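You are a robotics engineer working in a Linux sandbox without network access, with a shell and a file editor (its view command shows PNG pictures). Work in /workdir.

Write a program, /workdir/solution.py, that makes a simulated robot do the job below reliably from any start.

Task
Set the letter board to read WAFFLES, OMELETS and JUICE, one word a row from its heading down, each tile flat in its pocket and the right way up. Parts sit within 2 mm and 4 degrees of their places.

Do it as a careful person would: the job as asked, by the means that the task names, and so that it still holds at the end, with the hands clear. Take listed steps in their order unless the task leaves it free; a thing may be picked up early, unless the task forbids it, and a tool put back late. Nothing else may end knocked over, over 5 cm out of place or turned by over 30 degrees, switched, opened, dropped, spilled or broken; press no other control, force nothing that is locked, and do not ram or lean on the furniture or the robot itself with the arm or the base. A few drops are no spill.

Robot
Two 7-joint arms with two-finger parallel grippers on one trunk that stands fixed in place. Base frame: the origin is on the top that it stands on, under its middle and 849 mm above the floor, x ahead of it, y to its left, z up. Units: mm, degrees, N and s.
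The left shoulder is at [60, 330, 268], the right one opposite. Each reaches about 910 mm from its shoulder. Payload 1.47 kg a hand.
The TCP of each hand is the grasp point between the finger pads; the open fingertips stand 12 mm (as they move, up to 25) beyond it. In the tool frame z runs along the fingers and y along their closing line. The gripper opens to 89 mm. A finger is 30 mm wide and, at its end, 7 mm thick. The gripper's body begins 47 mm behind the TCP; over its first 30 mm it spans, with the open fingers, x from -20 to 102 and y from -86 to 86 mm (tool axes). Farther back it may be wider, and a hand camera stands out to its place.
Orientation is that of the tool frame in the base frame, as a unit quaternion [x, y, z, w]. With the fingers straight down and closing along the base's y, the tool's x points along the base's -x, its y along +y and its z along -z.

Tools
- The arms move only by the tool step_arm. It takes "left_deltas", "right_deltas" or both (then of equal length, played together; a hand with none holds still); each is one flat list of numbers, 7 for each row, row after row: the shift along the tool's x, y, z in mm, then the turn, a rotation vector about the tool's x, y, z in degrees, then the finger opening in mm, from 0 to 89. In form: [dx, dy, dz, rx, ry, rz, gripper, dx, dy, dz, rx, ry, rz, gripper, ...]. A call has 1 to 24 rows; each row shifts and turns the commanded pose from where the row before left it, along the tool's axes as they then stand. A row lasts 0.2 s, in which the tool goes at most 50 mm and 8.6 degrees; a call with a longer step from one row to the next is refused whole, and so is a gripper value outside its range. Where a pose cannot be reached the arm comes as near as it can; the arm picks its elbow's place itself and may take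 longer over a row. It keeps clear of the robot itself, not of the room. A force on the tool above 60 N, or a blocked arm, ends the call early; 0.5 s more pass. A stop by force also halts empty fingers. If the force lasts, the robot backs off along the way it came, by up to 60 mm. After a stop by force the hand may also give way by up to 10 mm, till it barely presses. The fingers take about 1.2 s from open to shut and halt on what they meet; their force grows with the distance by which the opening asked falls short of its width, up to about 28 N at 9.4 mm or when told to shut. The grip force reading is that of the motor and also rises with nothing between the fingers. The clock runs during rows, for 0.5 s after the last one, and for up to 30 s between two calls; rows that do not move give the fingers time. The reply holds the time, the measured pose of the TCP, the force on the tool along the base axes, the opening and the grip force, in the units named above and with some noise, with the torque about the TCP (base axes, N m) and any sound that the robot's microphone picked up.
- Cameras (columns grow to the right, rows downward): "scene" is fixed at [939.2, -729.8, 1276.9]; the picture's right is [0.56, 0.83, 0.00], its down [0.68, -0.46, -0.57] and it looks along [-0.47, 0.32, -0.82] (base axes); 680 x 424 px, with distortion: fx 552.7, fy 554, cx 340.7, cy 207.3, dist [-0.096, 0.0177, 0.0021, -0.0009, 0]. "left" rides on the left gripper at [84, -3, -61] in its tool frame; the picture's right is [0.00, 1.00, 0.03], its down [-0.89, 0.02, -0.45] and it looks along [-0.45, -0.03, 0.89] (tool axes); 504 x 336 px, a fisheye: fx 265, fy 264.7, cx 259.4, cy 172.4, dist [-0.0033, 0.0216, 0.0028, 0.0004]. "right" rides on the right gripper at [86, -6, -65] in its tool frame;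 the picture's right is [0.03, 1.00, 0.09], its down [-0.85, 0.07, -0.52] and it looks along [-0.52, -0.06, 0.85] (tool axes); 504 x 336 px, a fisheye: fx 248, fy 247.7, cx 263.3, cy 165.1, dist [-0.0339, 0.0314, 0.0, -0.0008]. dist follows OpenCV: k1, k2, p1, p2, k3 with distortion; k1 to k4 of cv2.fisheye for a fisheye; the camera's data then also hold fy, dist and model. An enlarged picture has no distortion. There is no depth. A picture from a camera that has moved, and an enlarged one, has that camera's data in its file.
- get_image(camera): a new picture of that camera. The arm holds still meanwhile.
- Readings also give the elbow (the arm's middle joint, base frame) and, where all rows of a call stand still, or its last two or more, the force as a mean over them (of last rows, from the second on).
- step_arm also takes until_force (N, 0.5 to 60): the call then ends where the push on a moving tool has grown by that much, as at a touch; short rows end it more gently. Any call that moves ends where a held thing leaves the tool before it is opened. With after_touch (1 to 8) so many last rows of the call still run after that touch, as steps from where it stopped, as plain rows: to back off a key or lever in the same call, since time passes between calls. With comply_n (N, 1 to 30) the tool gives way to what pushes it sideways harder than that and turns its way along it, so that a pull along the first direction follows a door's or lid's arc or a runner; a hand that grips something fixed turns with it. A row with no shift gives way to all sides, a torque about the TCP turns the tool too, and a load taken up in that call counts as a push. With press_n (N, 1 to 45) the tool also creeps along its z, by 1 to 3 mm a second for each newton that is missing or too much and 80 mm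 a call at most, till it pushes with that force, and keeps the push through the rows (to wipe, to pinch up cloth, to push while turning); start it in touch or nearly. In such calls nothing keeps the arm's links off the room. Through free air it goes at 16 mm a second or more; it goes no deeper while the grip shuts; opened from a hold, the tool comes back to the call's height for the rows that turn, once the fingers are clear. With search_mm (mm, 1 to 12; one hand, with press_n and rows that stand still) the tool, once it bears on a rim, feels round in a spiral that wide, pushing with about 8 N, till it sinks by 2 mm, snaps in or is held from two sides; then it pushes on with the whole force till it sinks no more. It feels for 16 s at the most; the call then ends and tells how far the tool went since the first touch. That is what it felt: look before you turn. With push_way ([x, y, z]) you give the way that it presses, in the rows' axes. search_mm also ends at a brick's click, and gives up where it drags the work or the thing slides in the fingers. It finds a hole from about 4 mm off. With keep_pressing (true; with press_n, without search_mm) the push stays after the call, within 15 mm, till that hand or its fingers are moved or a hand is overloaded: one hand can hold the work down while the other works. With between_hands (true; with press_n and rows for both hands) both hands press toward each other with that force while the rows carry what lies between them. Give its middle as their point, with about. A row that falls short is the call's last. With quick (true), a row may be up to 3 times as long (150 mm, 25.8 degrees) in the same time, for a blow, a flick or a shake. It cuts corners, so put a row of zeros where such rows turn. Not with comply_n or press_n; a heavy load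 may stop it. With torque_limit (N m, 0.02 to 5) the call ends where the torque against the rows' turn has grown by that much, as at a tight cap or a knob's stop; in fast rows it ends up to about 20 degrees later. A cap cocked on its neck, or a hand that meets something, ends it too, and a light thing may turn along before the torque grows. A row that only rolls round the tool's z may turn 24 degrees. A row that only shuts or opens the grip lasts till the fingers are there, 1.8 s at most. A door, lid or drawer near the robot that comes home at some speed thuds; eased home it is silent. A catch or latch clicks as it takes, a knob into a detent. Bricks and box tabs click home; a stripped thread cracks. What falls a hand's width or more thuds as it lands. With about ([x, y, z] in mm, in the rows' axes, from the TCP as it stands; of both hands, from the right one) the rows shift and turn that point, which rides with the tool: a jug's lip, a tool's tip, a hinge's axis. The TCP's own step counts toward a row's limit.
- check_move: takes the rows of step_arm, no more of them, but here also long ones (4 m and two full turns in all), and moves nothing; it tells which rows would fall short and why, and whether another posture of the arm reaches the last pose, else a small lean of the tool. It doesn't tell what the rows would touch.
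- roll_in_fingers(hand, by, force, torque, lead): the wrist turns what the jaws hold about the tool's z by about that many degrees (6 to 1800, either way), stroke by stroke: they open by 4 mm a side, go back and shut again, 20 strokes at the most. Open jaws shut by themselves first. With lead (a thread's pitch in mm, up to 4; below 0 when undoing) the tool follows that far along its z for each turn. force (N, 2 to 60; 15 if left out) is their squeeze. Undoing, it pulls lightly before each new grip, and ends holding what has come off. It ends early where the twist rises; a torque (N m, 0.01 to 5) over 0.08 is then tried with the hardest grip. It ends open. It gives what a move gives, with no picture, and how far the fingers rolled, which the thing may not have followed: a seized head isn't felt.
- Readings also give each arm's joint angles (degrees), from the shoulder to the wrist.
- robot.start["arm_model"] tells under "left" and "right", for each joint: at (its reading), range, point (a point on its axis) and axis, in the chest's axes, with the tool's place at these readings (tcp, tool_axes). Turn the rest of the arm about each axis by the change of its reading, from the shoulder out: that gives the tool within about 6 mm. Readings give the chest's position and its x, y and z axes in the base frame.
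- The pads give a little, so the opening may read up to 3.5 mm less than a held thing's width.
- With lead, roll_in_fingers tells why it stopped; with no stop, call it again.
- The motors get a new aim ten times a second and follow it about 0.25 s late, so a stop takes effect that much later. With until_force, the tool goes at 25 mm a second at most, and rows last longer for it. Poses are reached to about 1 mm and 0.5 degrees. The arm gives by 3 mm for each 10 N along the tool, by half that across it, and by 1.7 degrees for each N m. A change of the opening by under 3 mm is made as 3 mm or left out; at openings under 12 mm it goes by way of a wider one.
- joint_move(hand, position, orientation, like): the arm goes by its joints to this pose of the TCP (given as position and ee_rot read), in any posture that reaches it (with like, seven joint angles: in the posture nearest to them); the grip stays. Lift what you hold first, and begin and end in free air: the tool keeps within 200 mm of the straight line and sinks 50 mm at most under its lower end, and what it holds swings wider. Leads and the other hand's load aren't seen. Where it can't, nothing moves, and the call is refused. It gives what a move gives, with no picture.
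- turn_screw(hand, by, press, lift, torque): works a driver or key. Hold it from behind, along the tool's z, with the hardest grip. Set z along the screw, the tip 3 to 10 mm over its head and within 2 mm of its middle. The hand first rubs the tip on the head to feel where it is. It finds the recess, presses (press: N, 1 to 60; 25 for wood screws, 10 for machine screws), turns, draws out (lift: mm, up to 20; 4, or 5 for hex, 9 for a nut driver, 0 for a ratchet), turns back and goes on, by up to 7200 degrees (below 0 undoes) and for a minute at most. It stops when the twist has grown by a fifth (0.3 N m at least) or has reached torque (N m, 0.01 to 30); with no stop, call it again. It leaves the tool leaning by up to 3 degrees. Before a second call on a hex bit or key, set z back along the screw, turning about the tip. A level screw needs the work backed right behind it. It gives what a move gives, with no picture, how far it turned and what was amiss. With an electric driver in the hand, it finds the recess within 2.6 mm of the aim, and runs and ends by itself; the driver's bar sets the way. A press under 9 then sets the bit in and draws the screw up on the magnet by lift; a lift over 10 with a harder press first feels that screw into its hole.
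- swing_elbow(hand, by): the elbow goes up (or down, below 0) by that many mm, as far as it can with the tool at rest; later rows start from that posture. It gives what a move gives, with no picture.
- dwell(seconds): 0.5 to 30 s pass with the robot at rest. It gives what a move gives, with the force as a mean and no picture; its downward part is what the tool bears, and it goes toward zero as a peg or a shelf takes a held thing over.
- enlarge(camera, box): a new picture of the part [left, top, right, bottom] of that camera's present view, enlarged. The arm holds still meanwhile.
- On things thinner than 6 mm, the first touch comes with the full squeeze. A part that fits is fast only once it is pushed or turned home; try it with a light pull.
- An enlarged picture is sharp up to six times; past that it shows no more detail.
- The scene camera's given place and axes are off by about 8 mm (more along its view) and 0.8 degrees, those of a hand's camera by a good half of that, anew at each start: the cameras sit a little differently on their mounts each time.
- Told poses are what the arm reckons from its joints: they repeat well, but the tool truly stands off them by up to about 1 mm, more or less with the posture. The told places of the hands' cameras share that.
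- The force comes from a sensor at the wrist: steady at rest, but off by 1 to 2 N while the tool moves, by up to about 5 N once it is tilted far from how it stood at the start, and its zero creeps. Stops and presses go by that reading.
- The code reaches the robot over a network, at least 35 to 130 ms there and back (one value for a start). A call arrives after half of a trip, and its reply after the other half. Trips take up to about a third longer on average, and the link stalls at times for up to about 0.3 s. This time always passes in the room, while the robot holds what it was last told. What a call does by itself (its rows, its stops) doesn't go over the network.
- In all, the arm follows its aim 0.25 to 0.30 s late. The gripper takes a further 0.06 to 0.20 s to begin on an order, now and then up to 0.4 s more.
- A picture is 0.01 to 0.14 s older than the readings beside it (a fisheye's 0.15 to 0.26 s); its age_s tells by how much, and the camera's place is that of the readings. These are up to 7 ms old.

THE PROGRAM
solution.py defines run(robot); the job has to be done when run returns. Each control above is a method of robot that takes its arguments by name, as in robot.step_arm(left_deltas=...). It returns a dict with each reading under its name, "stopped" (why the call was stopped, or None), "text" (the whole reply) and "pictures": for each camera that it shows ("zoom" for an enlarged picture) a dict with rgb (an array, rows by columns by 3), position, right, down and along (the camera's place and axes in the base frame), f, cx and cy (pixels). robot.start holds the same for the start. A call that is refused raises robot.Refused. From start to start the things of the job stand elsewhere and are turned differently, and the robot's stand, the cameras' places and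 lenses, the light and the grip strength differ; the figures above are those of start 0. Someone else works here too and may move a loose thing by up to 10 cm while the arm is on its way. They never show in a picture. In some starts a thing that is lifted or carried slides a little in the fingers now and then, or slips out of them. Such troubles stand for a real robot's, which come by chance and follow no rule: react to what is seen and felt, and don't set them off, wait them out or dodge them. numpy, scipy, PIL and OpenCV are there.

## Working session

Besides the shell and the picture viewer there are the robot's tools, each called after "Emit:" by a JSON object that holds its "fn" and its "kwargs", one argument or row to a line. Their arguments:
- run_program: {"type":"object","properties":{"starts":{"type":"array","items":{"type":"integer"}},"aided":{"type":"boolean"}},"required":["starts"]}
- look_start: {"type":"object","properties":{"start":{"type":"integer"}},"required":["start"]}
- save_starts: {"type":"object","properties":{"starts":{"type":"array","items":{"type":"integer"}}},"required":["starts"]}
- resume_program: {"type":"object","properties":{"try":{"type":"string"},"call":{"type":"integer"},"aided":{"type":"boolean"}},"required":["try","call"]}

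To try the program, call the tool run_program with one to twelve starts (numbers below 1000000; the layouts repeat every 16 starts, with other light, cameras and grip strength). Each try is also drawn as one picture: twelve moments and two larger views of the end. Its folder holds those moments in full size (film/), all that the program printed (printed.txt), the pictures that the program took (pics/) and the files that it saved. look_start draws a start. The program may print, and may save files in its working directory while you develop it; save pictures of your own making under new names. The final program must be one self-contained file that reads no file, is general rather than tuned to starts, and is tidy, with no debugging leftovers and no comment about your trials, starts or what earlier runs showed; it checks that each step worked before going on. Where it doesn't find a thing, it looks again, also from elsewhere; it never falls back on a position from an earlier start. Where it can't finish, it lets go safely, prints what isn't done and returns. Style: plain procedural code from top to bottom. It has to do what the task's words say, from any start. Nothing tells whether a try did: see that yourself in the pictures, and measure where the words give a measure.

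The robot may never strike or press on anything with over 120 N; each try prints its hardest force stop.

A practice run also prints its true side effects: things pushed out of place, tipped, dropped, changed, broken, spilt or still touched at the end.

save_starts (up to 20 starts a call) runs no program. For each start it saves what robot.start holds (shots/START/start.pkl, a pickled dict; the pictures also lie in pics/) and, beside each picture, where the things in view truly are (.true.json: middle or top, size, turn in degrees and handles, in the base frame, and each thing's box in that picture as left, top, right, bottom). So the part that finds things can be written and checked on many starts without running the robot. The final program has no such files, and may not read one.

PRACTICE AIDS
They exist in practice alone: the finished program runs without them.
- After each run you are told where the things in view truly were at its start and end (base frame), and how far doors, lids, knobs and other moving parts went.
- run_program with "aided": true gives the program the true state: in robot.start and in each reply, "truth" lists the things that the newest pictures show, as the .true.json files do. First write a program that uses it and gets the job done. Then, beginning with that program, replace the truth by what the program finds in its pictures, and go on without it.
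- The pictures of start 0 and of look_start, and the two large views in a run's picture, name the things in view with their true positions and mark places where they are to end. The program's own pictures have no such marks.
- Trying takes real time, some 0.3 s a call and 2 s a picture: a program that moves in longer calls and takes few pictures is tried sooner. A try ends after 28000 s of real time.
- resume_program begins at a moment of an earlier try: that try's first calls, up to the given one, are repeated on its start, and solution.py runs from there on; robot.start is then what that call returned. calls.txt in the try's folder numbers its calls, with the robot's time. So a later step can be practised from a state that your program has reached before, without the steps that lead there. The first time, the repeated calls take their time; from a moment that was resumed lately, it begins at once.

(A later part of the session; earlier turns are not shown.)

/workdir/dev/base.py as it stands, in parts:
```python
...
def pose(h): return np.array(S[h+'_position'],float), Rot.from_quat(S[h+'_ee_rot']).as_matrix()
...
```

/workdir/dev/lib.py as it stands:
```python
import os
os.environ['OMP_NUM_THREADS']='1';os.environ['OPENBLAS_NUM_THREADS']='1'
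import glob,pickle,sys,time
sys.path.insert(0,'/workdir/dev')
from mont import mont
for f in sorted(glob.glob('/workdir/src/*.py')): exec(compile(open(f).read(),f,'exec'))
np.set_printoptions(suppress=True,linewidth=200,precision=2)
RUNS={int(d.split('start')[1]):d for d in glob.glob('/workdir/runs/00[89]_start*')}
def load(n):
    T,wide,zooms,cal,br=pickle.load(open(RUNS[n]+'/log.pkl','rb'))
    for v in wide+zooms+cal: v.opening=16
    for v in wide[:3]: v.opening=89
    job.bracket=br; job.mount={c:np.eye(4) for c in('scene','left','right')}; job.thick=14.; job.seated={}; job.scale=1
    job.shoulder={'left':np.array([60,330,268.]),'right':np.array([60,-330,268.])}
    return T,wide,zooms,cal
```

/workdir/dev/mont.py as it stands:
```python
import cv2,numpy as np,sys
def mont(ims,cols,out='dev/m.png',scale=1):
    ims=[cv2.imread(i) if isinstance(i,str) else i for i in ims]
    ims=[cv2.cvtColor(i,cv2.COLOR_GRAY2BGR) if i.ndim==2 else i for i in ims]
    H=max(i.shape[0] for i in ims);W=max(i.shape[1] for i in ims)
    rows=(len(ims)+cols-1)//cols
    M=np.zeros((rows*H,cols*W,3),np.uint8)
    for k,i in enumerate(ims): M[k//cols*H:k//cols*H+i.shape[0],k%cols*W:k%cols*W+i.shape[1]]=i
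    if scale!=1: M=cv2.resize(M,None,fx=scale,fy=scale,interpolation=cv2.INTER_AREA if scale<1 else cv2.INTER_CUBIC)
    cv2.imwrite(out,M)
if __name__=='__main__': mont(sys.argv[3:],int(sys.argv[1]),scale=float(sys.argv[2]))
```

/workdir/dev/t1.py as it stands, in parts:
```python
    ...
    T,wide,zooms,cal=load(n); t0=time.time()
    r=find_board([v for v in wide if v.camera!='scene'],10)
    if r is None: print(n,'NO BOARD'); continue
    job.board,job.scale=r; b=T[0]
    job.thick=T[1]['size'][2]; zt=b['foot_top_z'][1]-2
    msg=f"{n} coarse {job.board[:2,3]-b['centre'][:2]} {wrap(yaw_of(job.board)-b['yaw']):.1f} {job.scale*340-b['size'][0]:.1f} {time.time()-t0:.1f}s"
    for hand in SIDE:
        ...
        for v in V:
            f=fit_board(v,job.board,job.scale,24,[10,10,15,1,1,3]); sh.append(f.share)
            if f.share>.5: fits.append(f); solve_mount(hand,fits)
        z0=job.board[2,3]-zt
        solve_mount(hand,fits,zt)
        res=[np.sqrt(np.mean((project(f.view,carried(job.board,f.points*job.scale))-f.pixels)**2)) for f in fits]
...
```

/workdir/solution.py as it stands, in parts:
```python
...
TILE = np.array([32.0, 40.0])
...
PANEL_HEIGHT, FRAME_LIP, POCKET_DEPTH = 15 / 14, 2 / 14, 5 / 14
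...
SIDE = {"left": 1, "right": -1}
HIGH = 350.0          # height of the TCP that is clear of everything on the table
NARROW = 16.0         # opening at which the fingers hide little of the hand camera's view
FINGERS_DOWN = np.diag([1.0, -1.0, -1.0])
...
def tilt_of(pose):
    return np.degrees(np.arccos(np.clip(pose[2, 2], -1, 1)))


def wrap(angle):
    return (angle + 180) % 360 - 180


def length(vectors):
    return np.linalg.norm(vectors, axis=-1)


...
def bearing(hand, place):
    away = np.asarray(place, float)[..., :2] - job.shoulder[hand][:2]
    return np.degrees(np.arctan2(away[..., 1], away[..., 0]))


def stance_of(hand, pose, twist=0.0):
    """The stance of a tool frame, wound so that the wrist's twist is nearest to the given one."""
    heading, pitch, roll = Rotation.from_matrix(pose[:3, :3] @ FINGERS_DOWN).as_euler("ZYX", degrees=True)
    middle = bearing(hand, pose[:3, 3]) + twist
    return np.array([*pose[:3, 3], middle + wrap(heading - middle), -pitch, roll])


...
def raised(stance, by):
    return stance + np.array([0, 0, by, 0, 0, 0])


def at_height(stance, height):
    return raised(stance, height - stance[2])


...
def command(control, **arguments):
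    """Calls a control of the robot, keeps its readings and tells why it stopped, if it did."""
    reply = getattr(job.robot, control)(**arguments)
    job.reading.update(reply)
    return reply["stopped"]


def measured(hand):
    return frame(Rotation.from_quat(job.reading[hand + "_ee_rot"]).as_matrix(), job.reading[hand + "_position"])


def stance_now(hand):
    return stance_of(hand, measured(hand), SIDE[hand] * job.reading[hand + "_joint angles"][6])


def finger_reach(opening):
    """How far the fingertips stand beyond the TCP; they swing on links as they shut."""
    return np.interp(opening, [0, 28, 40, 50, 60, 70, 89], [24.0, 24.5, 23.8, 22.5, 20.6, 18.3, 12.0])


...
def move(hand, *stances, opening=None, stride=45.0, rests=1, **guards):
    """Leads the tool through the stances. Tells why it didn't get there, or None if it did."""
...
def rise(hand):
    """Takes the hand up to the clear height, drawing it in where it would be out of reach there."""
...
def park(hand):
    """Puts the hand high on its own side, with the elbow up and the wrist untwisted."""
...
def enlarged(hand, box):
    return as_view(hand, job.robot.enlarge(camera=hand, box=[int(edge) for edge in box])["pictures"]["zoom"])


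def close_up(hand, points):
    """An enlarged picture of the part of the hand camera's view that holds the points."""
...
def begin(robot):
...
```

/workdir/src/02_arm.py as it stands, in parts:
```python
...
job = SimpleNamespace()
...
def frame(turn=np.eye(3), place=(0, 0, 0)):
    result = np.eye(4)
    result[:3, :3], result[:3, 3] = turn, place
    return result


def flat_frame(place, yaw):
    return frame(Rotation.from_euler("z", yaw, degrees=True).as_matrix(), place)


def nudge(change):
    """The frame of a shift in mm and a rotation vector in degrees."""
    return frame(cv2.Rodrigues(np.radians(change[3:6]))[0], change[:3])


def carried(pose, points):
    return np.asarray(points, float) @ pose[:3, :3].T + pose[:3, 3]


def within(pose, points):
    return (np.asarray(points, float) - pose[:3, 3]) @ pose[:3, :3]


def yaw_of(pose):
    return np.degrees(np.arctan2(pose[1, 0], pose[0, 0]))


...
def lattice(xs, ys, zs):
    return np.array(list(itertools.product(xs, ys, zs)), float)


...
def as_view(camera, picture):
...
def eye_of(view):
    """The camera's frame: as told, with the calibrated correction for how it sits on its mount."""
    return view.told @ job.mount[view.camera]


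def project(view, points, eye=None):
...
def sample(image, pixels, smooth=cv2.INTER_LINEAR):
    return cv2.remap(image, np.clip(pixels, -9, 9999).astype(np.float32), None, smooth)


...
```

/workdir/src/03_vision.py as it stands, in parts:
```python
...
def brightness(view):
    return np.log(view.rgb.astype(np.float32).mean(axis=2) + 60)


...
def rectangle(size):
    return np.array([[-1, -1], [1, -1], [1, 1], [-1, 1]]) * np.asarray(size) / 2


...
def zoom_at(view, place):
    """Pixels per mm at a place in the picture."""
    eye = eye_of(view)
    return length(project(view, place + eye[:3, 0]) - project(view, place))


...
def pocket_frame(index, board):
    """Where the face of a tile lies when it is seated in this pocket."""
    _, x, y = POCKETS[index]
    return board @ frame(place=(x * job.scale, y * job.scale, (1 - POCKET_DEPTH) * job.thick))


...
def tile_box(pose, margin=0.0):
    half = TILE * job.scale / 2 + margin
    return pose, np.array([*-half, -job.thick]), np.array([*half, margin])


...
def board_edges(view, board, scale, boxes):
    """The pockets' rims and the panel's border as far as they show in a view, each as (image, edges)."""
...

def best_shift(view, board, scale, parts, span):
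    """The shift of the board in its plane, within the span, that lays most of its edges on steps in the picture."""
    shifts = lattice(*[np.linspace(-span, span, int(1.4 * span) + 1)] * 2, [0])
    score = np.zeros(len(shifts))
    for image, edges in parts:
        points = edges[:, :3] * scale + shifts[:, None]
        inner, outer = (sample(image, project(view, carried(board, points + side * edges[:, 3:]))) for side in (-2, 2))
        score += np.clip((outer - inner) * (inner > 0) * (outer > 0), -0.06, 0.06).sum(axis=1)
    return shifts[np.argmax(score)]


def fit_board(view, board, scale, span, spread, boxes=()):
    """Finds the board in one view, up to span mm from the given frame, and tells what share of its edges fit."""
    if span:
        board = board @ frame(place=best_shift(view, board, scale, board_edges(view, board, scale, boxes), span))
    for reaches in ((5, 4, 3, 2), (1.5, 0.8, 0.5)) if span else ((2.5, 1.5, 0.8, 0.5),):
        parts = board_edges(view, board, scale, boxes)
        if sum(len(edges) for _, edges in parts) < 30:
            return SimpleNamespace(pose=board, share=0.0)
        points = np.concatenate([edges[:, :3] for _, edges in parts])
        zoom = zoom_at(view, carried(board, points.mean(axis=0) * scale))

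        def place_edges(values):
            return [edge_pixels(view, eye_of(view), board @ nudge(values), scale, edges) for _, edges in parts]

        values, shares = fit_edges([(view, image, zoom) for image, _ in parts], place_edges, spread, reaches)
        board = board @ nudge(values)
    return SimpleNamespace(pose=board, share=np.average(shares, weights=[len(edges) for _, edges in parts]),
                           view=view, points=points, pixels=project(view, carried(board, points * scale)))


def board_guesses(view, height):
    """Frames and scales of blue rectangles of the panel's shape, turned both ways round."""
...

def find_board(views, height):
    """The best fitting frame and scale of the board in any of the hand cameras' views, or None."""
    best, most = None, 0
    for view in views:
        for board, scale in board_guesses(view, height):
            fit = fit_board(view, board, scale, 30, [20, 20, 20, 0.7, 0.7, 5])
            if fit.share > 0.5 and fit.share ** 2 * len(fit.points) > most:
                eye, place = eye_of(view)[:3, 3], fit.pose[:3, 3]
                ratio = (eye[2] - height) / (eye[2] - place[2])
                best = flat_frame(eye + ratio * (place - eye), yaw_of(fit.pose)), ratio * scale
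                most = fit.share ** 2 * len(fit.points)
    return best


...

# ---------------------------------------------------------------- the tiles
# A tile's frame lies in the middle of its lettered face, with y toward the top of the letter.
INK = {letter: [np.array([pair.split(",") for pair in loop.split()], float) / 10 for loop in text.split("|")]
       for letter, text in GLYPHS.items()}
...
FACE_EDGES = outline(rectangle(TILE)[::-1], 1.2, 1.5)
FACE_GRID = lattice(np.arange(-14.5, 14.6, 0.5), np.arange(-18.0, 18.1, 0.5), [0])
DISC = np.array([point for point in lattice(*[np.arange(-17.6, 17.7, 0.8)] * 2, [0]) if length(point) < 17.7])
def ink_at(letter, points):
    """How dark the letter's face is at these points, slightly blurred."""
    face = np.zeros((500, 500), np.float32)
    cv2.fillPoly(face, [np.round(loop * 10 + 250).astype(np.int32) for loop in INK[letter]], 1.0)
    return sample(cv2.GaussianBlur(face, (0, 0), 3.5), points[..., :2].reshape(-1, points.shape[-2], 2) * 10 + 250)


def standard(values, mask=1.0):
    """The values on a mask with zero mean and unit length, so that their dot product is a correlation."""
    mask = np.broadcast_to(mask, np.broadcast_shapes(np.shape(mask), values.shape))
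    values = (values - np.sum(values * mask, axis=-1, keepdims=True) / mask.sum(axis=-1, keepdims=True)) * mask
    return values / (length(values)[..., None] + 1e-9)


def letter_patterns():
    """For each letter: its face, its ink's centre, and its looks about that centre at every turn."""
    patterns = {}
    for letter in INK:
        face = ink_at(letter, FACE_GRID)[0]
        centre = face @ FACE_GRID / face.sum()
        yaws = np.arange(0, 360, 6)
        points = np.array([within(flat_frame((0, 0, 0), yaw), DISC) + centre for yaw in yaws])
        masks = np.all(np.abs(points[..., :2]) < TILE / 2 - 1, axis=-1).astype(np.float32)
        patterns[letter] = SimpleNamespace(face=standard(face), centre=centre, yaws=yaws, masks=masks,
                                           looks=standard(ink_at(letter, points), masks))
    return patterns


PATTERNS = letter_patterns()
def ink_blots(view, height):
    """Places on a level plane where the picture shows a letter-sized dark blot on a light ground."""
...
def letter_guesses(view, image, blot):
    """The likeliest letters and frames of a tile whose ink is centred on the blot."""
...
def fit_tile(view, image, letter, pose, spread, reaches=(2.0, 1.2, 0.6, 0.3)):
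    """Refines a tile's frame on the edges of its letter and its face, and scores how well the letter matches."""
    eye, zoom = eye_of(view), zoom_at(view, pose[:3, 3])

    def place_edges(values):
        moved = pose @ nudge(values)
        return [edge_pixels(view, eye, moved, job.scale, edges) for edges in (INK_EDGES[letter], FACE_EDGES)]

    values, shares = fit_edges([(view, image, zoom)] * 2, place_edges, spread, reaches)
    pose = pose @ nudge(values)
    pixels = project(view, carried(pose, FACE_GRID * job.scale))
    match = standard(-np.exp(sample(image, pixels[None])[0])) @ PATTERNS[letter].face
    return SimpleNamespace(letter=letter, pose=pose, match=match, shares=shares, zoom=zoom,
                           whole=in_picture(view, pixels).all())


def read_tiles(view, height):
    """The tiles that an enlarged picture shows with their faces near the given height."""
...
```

View /workdir/dev/m.png

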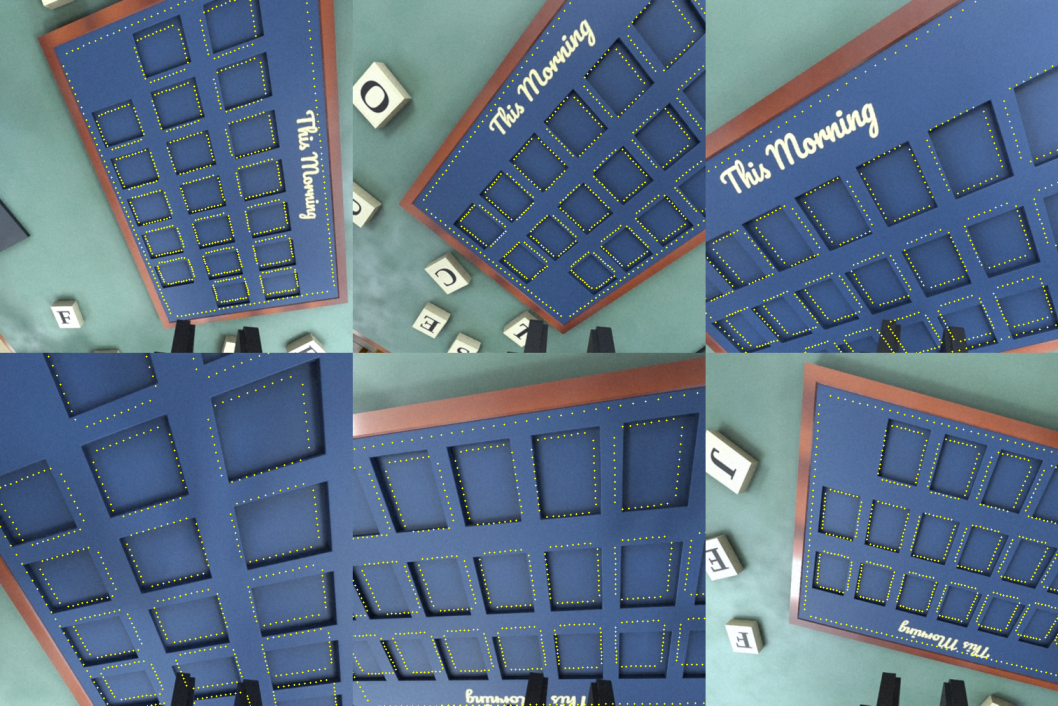

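```bash
cd /workdir && python - <<'EOF'
s=open('src/03_vision.py').read()
a=s.index('def best_shift'); b=s.index('def fit_board')
s=s[:a]+'''def best_shift(view, board, scale, parts, span):
    """The shift of the board, in its plane and toward the camera, that lays most of its edges on steps in the image."""
    sight = within(board, eye_of(view)[:3, 3]) - np.concatenate([edges[:, :3] for _, edges in parts]).mean(axis=0) * scale
    steps = np.linspace(-span, span, 1 + 2 * int(span / 2))
    shifts = lattice(steps, steps, np.linspace(-span, span, 7)) @ [[1, 0, 0], [0, 1, 0], sight / sight[2]]
    score = np.zeros(len(shifts))
    for image, edges in parts:
        points, normals = edges[::3, :3] * scale + shifts[:, None], edges[::3, 3:]
        inner, outer = (sample(image, project(view, carried(board, points + side * normals))) for side in (-2, 2))
        score += np.clip((outer - inner) * (inner > 0) * (outer > 0), -0.06, 0.06).sum(axis=1)
    return shifts[np.argmax(score)]


'''+s[b:]
s=s.replace('''    if span:
        board = board @ frame(place=best_shift(view, board, scale, board_edges(view, board, scale, boxes), span))
''','''    parts = board_edges(view, board, scale, boxes)
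    if span and parts:
        board = board @ frame(place=best_shift(view, board, scale, parts, span))
''')
s=s.replace("for reaches in ((5, 4, 3, 2), (1.5, 0.8, 0.5)) if span else ((2.5, 1.5, 0.8, 0.5),):","for reaches in ((5, 4, 3, 2), (1.5, 0.8, 0.5)):")
a=s.index('def find_board'); b=s.index('# ---------------------------------------------------------------- the tiles')
s=s[:a]+'''def spot_board(view, height, known_scale=None):
    """The fit of the board in a view that shows its whole panel, wherever it lies, or None.

    One view can't tell size from distance: unless the scale is known, the panel is taken to lie at that height.
    """
    fits = [(fit_board(view, board, scale, 0, [20, 20, 20, 0.7, 0.7, 5]), scale)
            for board, scale in board_guesses(view, height)]
    fit, scale = max(fits, key=lambda pair: pair[0].share, default=(None, None))
    if fit is None or fit.share < 0.5:
        return None
    eye, place = eye_of(view)[:3, 3], fit.pose[:3, 3]
    fit.scale = known_scale or scale * (eye[2] - height) / (eye[2] - place[2])
    fit.pose = flat_frame(eye + (place - eye) * fit.scale / scale, yaw_of(fit.pose))
    return fit


def solve_mount(hand, fits, height, doubt):
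    """Finds how the hand's camera sits on its mount, with the board's frame and scale, from fits in several views."""
    def unpack(values):
        return nudge(values[:6]), flat_frame(values[6:9], values[9]), values[10]

    def misses(values):
        mount, board, scale = unpack(values)
        seen = [project(fit.view, carried(board, fit.points[::7] * scale), fit.view.told @ mount) - fit.pixels[::7]
                for fit in fits]
        return [*np.concatenate(seen).ravel() / 4, *values[:6] / [5, 5, 10, 0.6, 0.6, 0.6], (values[8] - height) / doubt]

    start = [0, 0, 0, 0, 0, 0, *job.board[:3, 3], yaw_of(job.board), job.scale]
    job.mount[hand], job.board, job.scale = unpack(least_squares(misses, start, loss="soft_l1", x_scale="jac").x)


'''+s[b:]
open('src/03_vision.py','w').write(s)
s=open('dev/t1.py').read()
s=s.replace('''r=find_board([v for v in wide if v.camera!='scene'],10)''','''R=[f for f in (spot_board(v,10) for v in wide[4:]) if f]; r=max(R,key=lambda f:f.share*zoom_at(f.view,f.pose[:3,3]),default=None)''').replace("job.board,job.scale=r;","job.board,job.scale=r.pose,r.scale;").replace("{n} coarse","{n} coarse {len(R)} {r.share:.2f}")
s=s.replace("solve_mount(hand,fits)","solve_mount(hand,fits,10,10)").replace("solve_mount(hand,fits,zt)","solve_mount(hand,fits,zt,.1)").replace("job.scale,24,","job.scale,18,")
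open('dev/t1.py','w').write(s)
EOF
cd dev; (python t1.py 0 1 2 4 5 6 7 9 > o1.txt 2>&1 &  python t1.py 10 12 13 14 15 19 24 27 > o2.txt 2>&1; wait); cat o1.txt o2.txt
```

```text
0 coarse 7 0.90 [2.71 8.36] -0.2 -8.3 1.9s
   left [-0.2   0.06] z1.8 -0.3 0.6 sh[0.94 0.98 0.88 0.83 0.87 0.96] [ 3.17 -1.91 -8.27] res[0.28 0.21 0.35 0.16 0.33 0.3 ] 1.0s
   right [-0.13  0.22] z0.2 -0.3 -0.2 sh[0.82 0.87 0.86 0.77 0.71 0.85] [0.88 2.64 1.02] res[0.2  0.08 0.19 0.22 0.27 0.08] 1.0s
   18 False minviews 3 minmatch 0.977 22.9s conflicts ['TITTTI'] [2.06 0.47 0.62]
1 coarse 8 0.85 [-5.55  4.85] 0.4 -5.2 1.7s
   left [0.36 0.01] z2.6 0.4 -1.1 sh[0.9  0.95 0.84 0.79 0.91 0.96] [-5.27 -3.07 -2.12] res[0.14 0.22 0.21 0.24 0.28 0.13] 0.9s
   right [0.13 0.44] z3.6 0.5 -0.4 sh[0.92 0.94 0.8  0.88 0.92 0.98] [ 5.4  -4.48 -3.85] res[0.17 0.18 0.6  0.33 0.23 0.3 ] 0.9s
   19 True minviews 4 minmatch 0.986 14.1s conflicts [] [2.9  0.74 0.92]
2 coarse 7 0.66 [2.29 2.94] -0.6 3.3 1.7s
   left [ 1.03 -0.45] z3.5 -0.7 0.1 sh[0.96 0.92 0.91 0.85 0.91 0.91] [-0.92 -3.62  3.35] res[0.13 0.24 0.19 0.23 0.27 0.16] 0.8s
   right [ 0.41 -0.16] z7.5 -0.5 -0.1 sh[0.96 0.93 0.85 0.91 0.88 0.87] [ 0.89 -4.43 13.19] res[0.05 0.35 0.29 0.43 0.34 0.32] 0.9s
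   19 True minviews 5 minmatch 0.976 24.9s conflicts ['TIITTITTT', 'JJJJIJI'] flip O [  3.65 179.67   1.34]
4 coarse 7 0.81 [-1.67 -4.3 ] -0.5 9.4 1.6s
   left [-0.5   0.04] z-3.3 -0.5 -0.0 sh[0.94 0.9  0.78 0.74 0.87 0.87] [-0.94  3.64  6.11] res[0.23 0.18 0.3  0.15 0.29 0.16] 0.9s
   right [-0.67 -0.35] z-3.7 -0.4 0.3 sh[0.94 0.9  0.85 0.87 0.94 0.92] [ 0.83  1.76 -5.51] res[0.17 0.24 0.38 0.31 0.28 0.26] 0.8s
   19 True minviews 1 minmatch 0.938 15.7s conflicts ['TTITT'] [3.17 0.64 1.09]
5 coarse 6 0.77 [3.17 4.51] -0.1 -1.7 1.2s
   left [-0.46  0.16] z3.5 -0.2 0.2 sh[0.96 0.98 0.92 0.83 0.85 0.93] [-4.49 -2.94  0.74] res[0.1  0.15 0.19 0.26 0.14 0.12] 0.9s
   right [-0.28  0.57] z0.4 -0.3 -0.2 sh[0.97 0.94 0.74 0.8  0.98 1.  ] [-3.2   1.42  2.11] res[0.23 0.22 0.26 0.12 0.28 0.17] 0.9s
   19 True minviews 4 minmatch 0.979 25.7s conflicts [] [2.26 0.48 1.38]
6 coarse 7 0.79 [-0.64  3.15] -0.3 -6.0 1.8s
   left [-0.07  0.35] z1.4 -0.4 0.4 sh[0.94 0.97 0.9  0.82 0.89 0.95] [-2.07 -0.43  0.76] res[0.07 0.19 0.27 0.2  0.22 0.19] 0.9s
   right [-0.16  0.49] z-4.2 -0.3 -0.5 sh[0.75 0.77 0.79 0.72 0.65 0.69] [ 2.41  2.54 -4.96] res[0.24 0.3  0.27 0.43 0.45 0.17] 1.0s
   19 True minviews 2 minmatch 0.958 22.1s conflicts ['EFEEE', 'TITTIIIT'] [1.93 0.64 1.59]
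7 coarse 8 0.85 [-1.29  6.39] -0.7 4.5 1.7s
   left [ 0.64 -0.76] z-0.4 -0.3 0.2 sh[0.97 0.95 0.89 0.91 0.96 0.94] [-4.16  0.12  0.82] res[0.31 0.17 0.24 0.2  0.36 0.17] 0.8s
   right [-0.11 -0.06] z-1.1 -0.3 -0.0 sh[0.72 0.7  0.65 0.74 0.75 0.73] [2.13 2.12 6.03] res[0.12 0.25 0.32 0.09 0.34 0.3 ] 0.9s
   18 False minviews 2 minmatch 0.944 20.1s conflicts [] flip A [ 79.69 162.53   1.02]
9 coarse 5 0.82 [ 0.05 -4.4 ] -0.8 7.9 1.5s
   left [ 0.14 -0.14] z1.0 -0.3 0.1 sh[0.96 0.97 0.89 0.88 0.9  0.96] [-1.68  1.22  8.89] res[0.24 0.14 0.42 0.36 0.36 0.3 ] 1.0s
   right [ 0.41 -0.43] z-3.3 -0.4 -0.5 sh[0.99 0.94 0.9  0.93 0.95 0.99] [ 1.68  0.14 -8.39] res[0.16 0.14 0.2  0.18 0.21 0.13] 1.0s
   19 True minviews 1 minmatch 0.902 22.6s conflicts ['EEEEEEEEFEE'] [3.21 0.51 1.9 ]
10 coarse 3 0.50 [1.96 1.9 ] 0.0 1.1 1.2s
   left [0.41 0.08] z-0.9 0.4 -0.3 sh[0.98 0.98 0.89 0.92 0.82 0.95] [-0.18  0.59  0.09] res[0.13 0.1  0.24 0.2  0.23 0.11] 1.1s
   21 False minviews 1 minmatch 0.929 33.3s conflicts [] [9.53 0.57 1.03]
12 coarse 6 0.82 [1.6  1.16] -0.3 -2.2 1.7s
   left [0.15 0.18] z-0.2 -0.2 -0.2 sh[0.86 0.9  0.84 0.88 0.87 0.94] [2.14 2.72 1.37] res[0.14 0.23 0.09 0.14 0.24 0.12] 0.9s
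   right [ 0.09 -0.  ] z0.8 -0.3 -0.1 sh[0.98 0.91 0.93 0.88 0.89 0.95] [0.98 3.12 4.65] res[0.16 0.31 0.19 0.33 0.19 0.12] 0.9s
   19 True minviews 2 minmatch 0.925 24.5s conflicts ['TTITTTTTTT'] [2.71 0.93 1.58]
13 coarse 3 0.81 [-3.63 -5.43] -0.4 1.2 1.4s
   left [-0.88 -0.73] z1.0 0.1 -0.4 sh[0.93 0.89 0.81 0.8  0.93 0.92] [-4.81  1.35  3.2 ] res[0.33 0.5  0.42 0.35 0.52 0.37] 0.9s
   right [-0.58 -0.5 ] z-1.7 0.1 0.1 sh[0.83 0.82 0.69 0.82 0.76 0.81] [3.28 4.03 5.06] res[0.24 0.23 0.33 0.37 0.38 0.34] 1.0s
   19 True minviews 1 minmatch 0.884 25.7s conflicts ['ITTTTTTT'] [3.46 1.12 2.21]
14 coarse 6 0.87 [5.71 2.57] 0.8 -1.2 1.7s
   left [-0.24  0.4 ] z-2.0 0.6 0.5 sh[0.93 0.87 0.84 0.88 0.88 0.96] [ 6.09  1.82 -1.79] res[0.11 0.15 0.13 0.23 0.18 0.17] 0.9s
   right [ 0.42 -0.5 ] z-3.0 0.3 -0.1 sh[0.95 0.92 0.89 0.84 0.91 0.89] [ 6.09  1.55 -4.51] res[0.16 0.3  0.2  0.46 0.32 0.31] 1.0s
   19 True minviews 3 minmatch 0.961 27.5s conflicts [] [4.09 0.68 1.46]
15 coarse 6 0.87 [-5.3  -1.95] -0.1 -1.6 1.5s
   left [-0.14  0.41] z1.7 0.2 0.1 sh[0.91 0.91 0.83 0.92 0.83 0.86] [-1.05 -0.93  1.74] res[0.26 0.34 0.13 0.36 0.47 0.13] 0.8s
   right [-0.51  0.26] z0.4 0.1 -1.1 sh[0.95 0.94 0.9  0.86 0.77 0.89] [-0.52 -3.32 -2.82] res[0.13 0.4  0.48 0.63 0.14 0.41] 0.9s
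   19 True minviews 3 minmatch 0.971 18.5s conflicts ['EEEEEEEEEFEEE'] [4.11 0.4  1.28]
19 coarse 10 0.89 [-2.38  4.67] -0.0 5.4 2.0s
   left [0.45 0.  ] z0.9 0.1 0.0 sh[0.92 0.94 0.86 0.75 0.9  0.93] [ 2.58 -3.45  0.44] res[0.24 0.12 0.25 0.23 0.19 0.3 ] 0.9s
   right [-0.06 -0.37] z-0.1 -0.0 -0.2 sh[0.93 0.9  0.87 0.88 0.91 0.93] [ 2.   -1.87 -1.43] res[0.08 0.24 0.33 0.33 0.45 0.18] 0.9s
   19 True minviews 7 minmatch 0.987 20.3s conflicts ['TTTTTTTITI'] [3.38 0.62 0.99]
24 coarse 7 0.88 [-6.23  6.65] 0.5 -2.1 1.6s
   left [0.08 0.71] z-2.5 0.5 0.9 sh[0.89 0.86 0.83 0.8  0.91 0.91] [-1.8  -2.26 -8.75] res[0.37 0.51 0.36 0.37 0.39 0.21] 0.9s
   right [-0.01  0.24] z0.1 0.5 0.8 sh[0.87 0.8  0.7  0.8  0.87 0.79] [-3.64 -1.27 -1.35] res[0.07 0.17 0.27 0.26 0.15 0.25] 0.9s
   19 True minviews 1 minmatch 0.888 22.7s conflicts ['TTITTTTTT'] [3.17 0.97 1.58]
27 coarse 8 0.82 [-2.16  4.11] 0.3 -7.3 1.5s
   left [-0.34  0.36] z1.2 0.2 -0.8 sh[0.93 0.91 0.91 0.81 0.85 0.92] [ 0.28 -2.53 -7.63] res[0.23 0.19 0.44 0.23 0.24 0.26] 0.8s
   right [0.11 0.49] z2.7 0.4 -0.8 sh[0.92 0.87 0.79 0.78 0.85 0.87] [ 6.03 -1.84  0.02] res[0.1  0.21 0.21 0.29 0.33 0.14] 0.7s
   19 True minviews 3 minmatch 0.962 22.9s conflicts ['ITTTTITTTTT'] [4.17 0.72 1.8 ]
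```

```bash
cd /workdir && cat > dev/exp1.py <<'EOF'


import pickle,time
np.set_printoptions(suppress=True,linewidth=200,precision=2)
def force(hand): return np.array(job.reading[hand+'_ft_force'])
def corners(pose,size): return carried(pose,np.insert(rectangle(size),2,0,axis=1))
def wound(hand,pose): return stance_of(hand,pose)
def calibrate(hand,height,doubt):
    fits=[]; b=bearing(hand,job.board[:3,3])
    move(hand,np.array([*job.board[:2,3],HIGH,b,0,0]),opening=NARROW)
    for dx,z,a in [(0,260,0),(-50,200,-120),(40,110,-100),(0,90,0),(-40,110,100),(50,200,120)]:
        move(hand,np.array([*carried(job.board,[dx,0,z]),b+a,0,0]),rests=3)
        f=fit_board(enlarged(hand,[132,10,372,250]),job.board,job.scale,18,[10,10,15,1,1,3])
        if f.share>.5: fits.append(f); solve_mount(hand,fits,height,doubt)
    z=feel(hand,carried(job.board,np.array([0,85,0])*job.scale),yaw_of(job.board))
    print('panel',z,job.board[2,3],len(fits))
    solve_mount(hand,fits,z,.1); print(job.mount[hand][:3,3],job.scale)
def feel(hand,p,yaw):
    b=bearing(hand,p); s=np.array([*p,b+(yaw-b+90)%180-90,0,0])
    move(hand,at_height(s,job.aim[hand][2]),raised(s,45),opening=NARROW)
    r=move(hand,raised(s,5),stride=2,until_force=4)
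    z=measured(hand)[2,3]-finger_reach(job.reading[hand+'_gripper_width']); print(r,force(hand),z)
    move(hand,raised(s,90)); return z
def run(robot):
    t0=time.time(); log=[]
    begin(robot); T=robot.start['truth']; job.thick=14; job.seated={}
    for hand in SIDE: rise(hand)
    for hand in sorted(SIDE,key=lambda h:-SIDE[h]*job.aim[h][1]): park(hand)
    b=T[0]; job.board=flat_frame((*b['centre'][:2],10),b['yaw']); job.scale=b['size'][0]/340
    print(b,T[1])
    hand='right'
    calibrate(hand,10,10)
    job.table=feel(hand,carried(job.board,np.array([0,-160,-15])*job.scale),yaw_of(job.board))
    job.thick=(job.board[2,3]-job.table)/PANEL_HEIGHT; print('thick',job.thick)
    L=TILE[1]*job.scale; done=0
    for index,t in enumerate(T[1:]):
        r=length(np.array(t['centre'][:2])-job.shoulder[hand][:2])
        if not 200<r<600: continue
        pose=flat_frame((*t['centre'][:2],job.table+job.thick),t['yaw'])
        depth=8
        opts=[]
        for side in (0,180):
            G=flat_frame((0,0,finger_reach(L)-depth),side)@frame(FINGERS_DOWN)
            a,c=wound(hand,pose@G),wound(hand,pocket_frame(index,job.board)@G)
            opts.append((max(abs(a[3]-bearing(hand,a)),abs(c[3]-bearing(hand,c))),side,G))
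        G=min(opts)[2]; s=wound(hand,pose@G)
        move(hand,at_height(job.aim[hand],90),raised(s,55),opening=L+14,rests=2)
        v=close_up(hand,corners(pose,(90,90))); tl=min(read_tiles(v,pose[2,3]),key=lambda u:length(u.pose[:3,3]-pose[:3,3]))
        print('---',index,tl.letter,tl.match,tl.pose[:3,3]-pose[:3,3],tilt_of(tl.pose))
        s=stance_of(hand,flat_frame((*tl.pose[:2,3],pose[2,3]),yaw_of(tl.pose))@G,s[3]-bearing(hand,s))
        move(hand,raised(s,20)); r=move(hand,s,stride=4,until_force=6)
        move(hand,s,opening=L-10); print(r,'width',job.reading[hand+'_gripper_width'],L,job.reading[hand+'_grip_force'],force(hand),stance_now(hand)-s)
        c=wound(hand,pocket_frame(index,job.board)@G)
        move(hand,raised(s,45),raised(c,35),raised(c,22),rests=2)
        held=np.linalg.inv(G); board=job.board
        for k in range(2):
            v=close_up(hand,np.vstack([corners(pocket_frame(index,board),(170,170))])); log.append(v)
            tool=measured(hand)
            v2=close_up(hand,corners(tool@held,(60,60))); log.append(v2)
            tl=min(read_tiles(v2,(tool@held)[2,3]),key=lambda u:length(u.pose[:3,3]-(tool@held)[:3,3]))
            held=np.linalg.inv(tool)@tl.pose; D=G@held
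            f=fit_board(v,board,job.scale,0,[3,3,2,.5,.5,1],[tile_box(tl.pose,2)]); board=f.pose
            print('held',tl.match,D[:3,3],Rotation.from_matrix(D[:3,:3]).as_rotvec(degrees=True),'board',round(f.share,2),len(f.points),pocket_frame(index,board)[:3,3]-pocket_frame(index,job.board)[:3,3],wrap(yaw_of(board)-yaw_of(job.board)),tilt_of(board))
            c=stance_of(hand,pocket_frame(index,board)@np.linalg.inv(held),c[3]-bearing(hand,c))
            if k==0:
                for h in (16,12,9,8):
                    now=stance_now(hand); e=at_height(c,now[2])-now
                    move(hand,at_height(job.aim[hand]+e,c[2]+h),rests=0); print('  ',h,stance_now(hand)-c)
        off=[(0,0),(0,0),(1.0,0),(0,1.0),(1.5,1.5),(0,0)][done%6]
        goal=at_height(job.aim[hand],c[2]-8); goal[:2]+=job.board[:2,:2]@off
        if any(off): move(hand,at_height(goal,c[2]+7))
        r=move(hand,goal,stride=1.5,until_force=4); print('insert',off,r,stance_now(hand)-c,force(hand),job.reading[hand+'_ft_torque'])
        if (stance_now(hand)-c)[2]>2.5:
            r=command('step_arm',**{hand+'_deltas':[0,0,0,0,0,0,job.opening[hand]]*4},press_n=6,search_mm=3); print(job.reading['text'][:400]); job.aim[hand]=stance_now(hand)
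            print('search',r,stance_now(hand)-c,force(hand),job.reading['time'])
        now=job.aim[hand]
        move(hand,now,opening=L+8); print('open',force(hand),stance_now(hand)-c)
        move(hand,raised(now,45),rests=2)
        job.seated[index]=1
        v=close_up(hand,corners(pocket_frame(index,board),(150,150))); log.append(v)
        f=fit_board(v,board,job.scale,0,[3,3,2,.5,.5,1]); P=pocket_frame(index,f.pose)
        tl=min(read_tiles(v,P[2,3]),key=lambda u:length(u.pose[:3,3]-P[:3,3])); D=np.linalg.inv(P)@tl.pose
        print('seated',tl.match,D[:3,3],Rotation.from_matrix(D[:3,:3]).as_rotvec(degrees=True),'board',f.share,P[:3,3]-pocket_frame(index,board)[:3,3],time.time()-t0)
        done+=1
        if done==6: break
    pickle.dump((log,job.mount,job.bracket,job.board,job.scale,job.thick),open('log.pkl','wb'))
    park(hand)
EOF
cat src/0[0-3]*.py dev/exp1.py > solution.py; python -c "import solution"
```

```text
(no output)
```

Emit:
{"fn": "run_program", "kwargs": {
  "starts": [3],
  "aided": true
}}

```text
start 3: the program crashed; ended at 61 s after 31 calls; force stops 0; side effects: menu tile0 is still touched; picture: runs/010_start3/film.png
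truly, at the start (base frame, mm): letter board middle [399.0, 1.0, 6.0], turned 90.0 degrees; letter tile middle [526.0, -408.0, 4.0], turned 83.0 degrees; letter tile middle [422.0, 348.0, 4.0], turned -146.0 degrees; letter tile middle [683.0, -245.0, 4.0], turned 83.0 degrees; letter tile middle [354.0, 433.0, 4.0], turned 11.0 degrees; letter tile middle [294.0, 304.0, 4.0], turned -64.0 degrees; letter tile middle [386.0, -211.0, 4.0], turned 93.0 degrees; letter tile middle [402.0, 227.0, 4.0], turned -54.0 degrees; letter tile middle [384.0, -387.0, 4.0], turned -144.0 degrees; letter tile middle [269.0, -266.0, 4.0], turned -78.0 degrees; letter tile middle [622.0, 320.0, 4.0], turned 142.0 degrees; letter tile middle [555.0, -280.0, 4.0], turned -79.0 degrees; letter tile middle [220.0, 198.0, 4.0], turned 53.0 degrees; letter tile middle [401.0, -299.0, 4.0], turned 8.0 degrees; letter tile middle [465.0, -232.0, 4.0], turned -27.0 degrees; letter tile middle [535.0, 313.0, 4.0], turned 46.0 degrees
truly, at the end (base frame, mm): letter board middle [399.0, 1.0, 6.0], turned 90.0 degrees; letter tile middle [354.0, -133.0, 35.0], turned 90.0 degrees; letter tile middle [422.0, 348.0, 4.0], turned -146.0 degrees; letter tile middle [683.0, -245.0, 4.0], turned 83.0 degrees; letter tile middle [354.0, 433.0, 4.0], turned 11.0 degrees; letter tile middle [294.0, 304.0, 4.0], turned -64.0 degrees; letter tile middle [386.0, -211.0, 4.0], turned 93.0 degrees; letter tile middle [402.0, 227.0, 4.0], turned -54.0 degrees; letter tile middle [384.0, -387.0, 4.0], turned -144.0 degrees; letter tile middle [269.0, -266.0, 4.0], turned -78.0 degrees; letter tile middle [622.0, 320.0, 4.0], turned 142.0 degrees; letter tile middle [555.0, -280.0, 4.0], turned -79.0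 degrees; letter tile middle [220.0, 198.0, 4.0], turned 53.0 degrees; letter tile middle [401.0, -299.0, 4.0], turned 8.0 degrees; letter tile middle [465.0, -232.0, 4.0], turned -27.0 degrees; letter tile middle [535.0, 313.0, 4.0], turned 46.0 degrees
{'name': 'letter board', 'centre': [399.0, 1.0, 6.0], 'size': [346.0, 236.0, 20.0], 'yaw': 90.0, 'tilt': 0, 'foot_top_z': [-4.0, 16.0]} {'name': 'letter tile', 'centre': [526.0, -408.0, 4.0], 'size': [33.0, 41.0, 16.0], 'yaw': 83.0, 'tilt': 0, 'foot_top_z': [-4.0, 12.0]}
stopped in row 11 (right hand): the force on the tool changed by as much as was asked; the commanded pose now lies on the row's line, as far along as the tool got [-0.5 -2.   5.2] 15.314285714285717
panel 15.314285714285717 12.084193714739465 6
[-0.08  1.2  -3.23] 1.0186195815065662
stopped in row 15 (right hand): the force on the tool changed by as much as was asked; the commanded pose now lies on the row's line, as far along as the tool got [0.  0.1 0.6] -3.2857142857142847
thick 17.359711392046094
--- 0 W 0.9801212220685219 [-0.15  0.07  0.19] 0.23310908204692118
None width 40.8 40.74478326026265 22.0 [-0.5 -0.1  0.4] [-0.45 -0.37  0.02 -0.1   0.24  0.1 ]
Traceback (most recent call last):
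  File "solution.py", line 732, in run
    tl=min(read_tiles(v2,(tool@held)[2,3]),key=lambda u:length(u.pose[:3,3]-(tool@held)[:3,3]))
ValueError: min() iterable argument is empty
```

```bash
cd /workdir && ls runs/010_start3/pics | grep png; python dev/mont.py 3 1 $(ls runs/010_start3/pics/*zoom.png | tail -3)
```

```text
000_left.png
000_right.png
000_scene.png
009_zoom.png
012_zoom.png
014_zoom.png
017_zoom.png
019_zoom.png
022_zoom.png
033_zoom.png
039_zoom.png
040_zoom.png
```

View /workdir/dev/m.png

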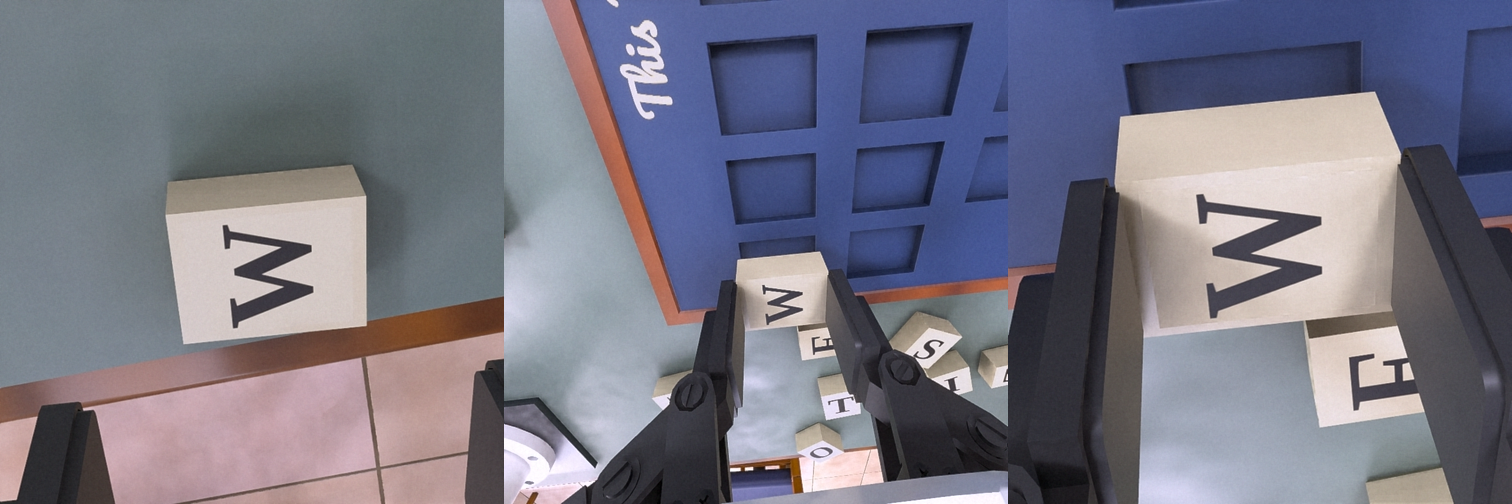

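```bash
cd /workdir && cat runs/010_start3/pics/040_zoom.json; echo; cat >> dev/lib.py <<'EOF'
import json
def pic(path,camera,opening=40):
    d=json.load(open(path[:-4]+'.json')); d['rgb']=cv2.imread(path)[...,::-1]
    job.reading={camera+'_gripper_width':opening}
    return as_view(camera,d)
EOF
cd dev; cat > t2.py <<'EOF'
from lib import *
job.mount={'right':frame(place=(-.08,1.2,-3.23))}; job.scale=1.0186; job.thick=16.3
v=pic('../runs/010_start3/pics/040_zoom.png','right')
for h in (43,46,49):
    im=brightness(v)
    for b in ink_blots(v,h):
        g=letter_guesses(v,im,b); print(h,b,[x[0] for x in g])
        for l,p in g:
            f=fit_tile(v,im,l,p,[10, 10, 15, 15, 15, 10]); print('   ',l,f.match,f.shares,f.whole,f.pose[:3,3],tilt_of(f.pose),f.zoom)
EOF
python t2.py
```

```text
{"position": [348.1, -44.7, 124.7], "right": [0.995, -0.0768, 0.0629], "down": [-0.0971, -0.8858, 0.4538], "along": [0.0209, -0.4577, -0.8888], "f": 757.4, "cx": 217.6, "cy": -22.4, "age_s": 0.255}
43 [ 326.3  -128.21   43.  ] []
43 [ 351.07 -137.34   43.  ] ['W']
    W 0.8394650977266085 [np.float64(0.9022556390977443), np.float64(0.6)] True [ 351.78 -134.96   44.5 ] 1.2809954380014903 6.416237726585962
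43 [ 397.04 -180.56   43.  ] []
43 [ 351.91 -102.71   43.  ] []
43 [ 380.71 -127.7    43.  ] []
46 [ 326.98 -125.69   46.  ] []
46 [ 351.15 -133.99   46.  ] ['W']
    W 0.839324493856588 [np.float64(0.8796992481203008), np.float64(0.6454545454545455)] True [ 351.79 -134.94   44.5 ] 1.126175732039869 6.652684466929429
46 [ 351.43 -100.72   46.  ] []
46 [ 379.8  -125.27   46.  ] []
49 [ 327.81 -122.24   49.  ] []
49 [ 350.82 -130.78   49.  ] ['W']
    W 0.8392384540685867 [np.float64(0.9022556390977443), np.float64(0.6636363636363637)] True [ 351.8  -134.92   44.52] 1.1049727683497093 6.904096926451871
49 [ 393.67 -170.52   49.  ] []
49 [351.66 -98.35  49.  ] []
49 [ 378.54 -122.13   49.  ] []
```

```bash
cd /workdir/dev; tail -8 ../runs/010_start3/calls.txt; cat > t2.py <<'EOF'
from lib import *
job.mount={'right':frame(place=(-.08,1.2,-3.23))}; job.scale=1.0186; job.thick=16.3
S=pickle.load(open('../shots/3/start.pkl','rb')); job.reading=S
br=np.linalg.inv(measured('right'))@as_view('right',S['pictures']['right']).told
v=pic('../runs/010_start3/pics/040_zoom.png','right'); tool=v.told@np.linalg.inv(br); print(tool)
im=brightness(v)
l,p=letter_guesses(v,im,np.array([351.15,-133.99,46]))[0]
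f=fit_tile(v,im,l,p,[10, 10, 15, 15, 15, 10]); print(np.linalg.inv(tool)@f.pose)
o=v.rgb[...,::-1].copy()
for p in project(v,carried(tool,lattice([-15,0,15],[-20.4,20.4],np.arange(23.8,0,-2)))): cv2.circle(o,tuple(p.astype(int)),2,(0,255,255),-1)
for z in (0,-16.3):
  for p in project(v,carried(f.pose,FACE_EDGES[:,:3]*job.scale+[0,0,z])): cv2.circle(o,tuple(p.astype(int)),1,(0,0,255),-1)
g=sample(v.rgb,project(v,carried(f.pose,FACE_GRID*job.scale)).reshape(59,73,2))
mont([o,cv2.resize(g[...,::-1],None,fx=6,fy=6)],2,'m.png',1.5)
EOF
python t2.py
```

```text
24 52.5 s step_arm
25 52.6 s enlarge
26 53.7 s step_arm
27 55.5 s step_arm
28 56.5 s step_arm
29 60.4 s step_arm
30 60.5 s enlarge
31 60.6 s enlarge
[[   0.      1.     -0.    353.63]
 [   1.     -0.     -0.   -133.66]
 [  -0.     -0.     -1.     63.69]
 [   0.      0.      0.      1.  ]]
[[ 1.    0.01  0.01 -1.37]
 [ 0.01 -1.    0.01 -1.76]
 [ 0.01 -0.01 -1.   19.27]
 [ 0.    0.    0.    1.  ]]
```

View /workdir/dev/m.png

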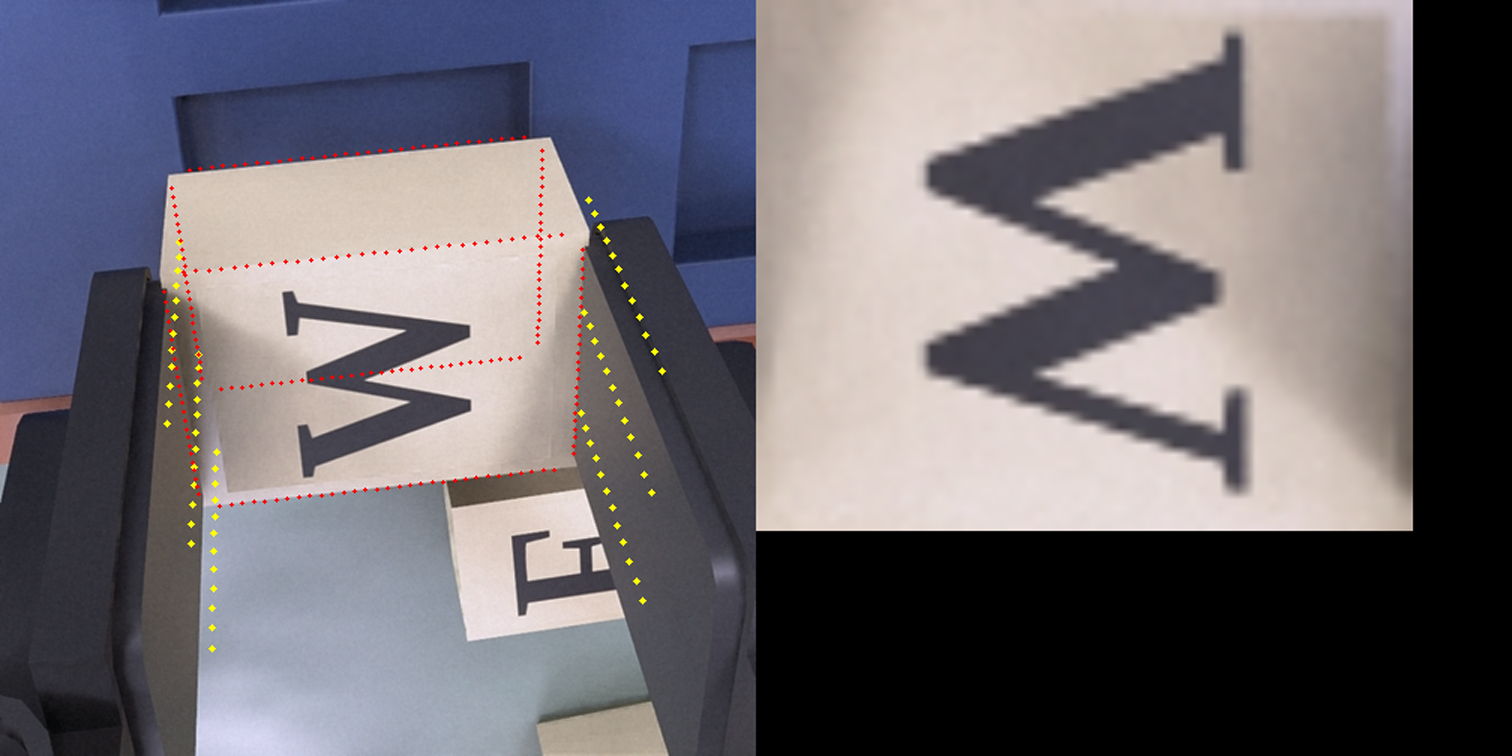

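```bash
cd /workdir && python - <<'EOF'
s=open('src/03_vision.py').read()
s=s.replace('''FACE_GRID = lattice(np.arange(-14.5, 14.6, 0.5), np.arange(-18.0, 18.1, 0.5), [0])''','''FACE_GRID = lattice(np.linspace(-14.5, 14.5, 59), np.linspace(-18, 18, 73), [0]).reshape(59, 73, 3)''')
s=s.replace('''        face = ink_at(letter, FACE_GRID)[0]
        centre = face @ FACE_GRID / face.sum()''','''        face = ink_at(letter, FACE_GRID).ravel()
        centre = face @ FACE_GRID.reshape(-1, 3) / face.sum()''')
s=s.replace('''    match = standard(-np.exp(sample(image, pixels[None])[0])) @ PATTERNS[letter].face
''','''    darkness = cv2.morphologyEx(cv2.GaussianBlur(sample(image, pixels), (0, 0), 0.5), cv2.MORPH_BLACKHAT, np.ones((15, 15)))
    match = standard(darkness.ravel()) @ PATTERNS[letter].face
''')
open('src/03_vision.py','w').write(s)
EOF
cd dev; cat > t2.py <<'EOF'
from lib import *
job.mount={'right':frame(place=(-.08,1.2,-3.23))}; job.scale=1.0186; job.thick=16.3
for k,h in(('040',46),('039',46),('033',14)):
  v=pic(f'../runs/010_start3/pics/{k}_zoom.png','right')
  for t in read_tiles(v,h): print(k,t.letter,t.match,t.shares,t.pose[:3,3],yaw_of(t.pose),tilt_of(t.pose))
mont([cv2.resize((255*ink_at(l,FACE_GRID)).astype(np.uint8),None,fx=3,fy=3) for l in INK],7,'m.png')
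EOF
python t2.py
```

```text
040 W 0.9685111963409464 [np.float64(0.8796992481203008), np.float64(0.6454545454545455)] [ 351.79 -134.94   44.5 ] 89.26064743958887 1.126175732039869
039 W 0.9741438788489842 [np.float64(0.8646616541353384), np.float64(0.7818181818181819)] [ 351.8  -135.29   44.01] 89.65114653045941 0.6954475937552571
033 W 0.9907195638404858 [np.float64(0.7819548872180451), np.float64(0.9545454545454546)] [ 524.36 -408.5    14.66] 82.58363753992406 0.6754157603546151
```

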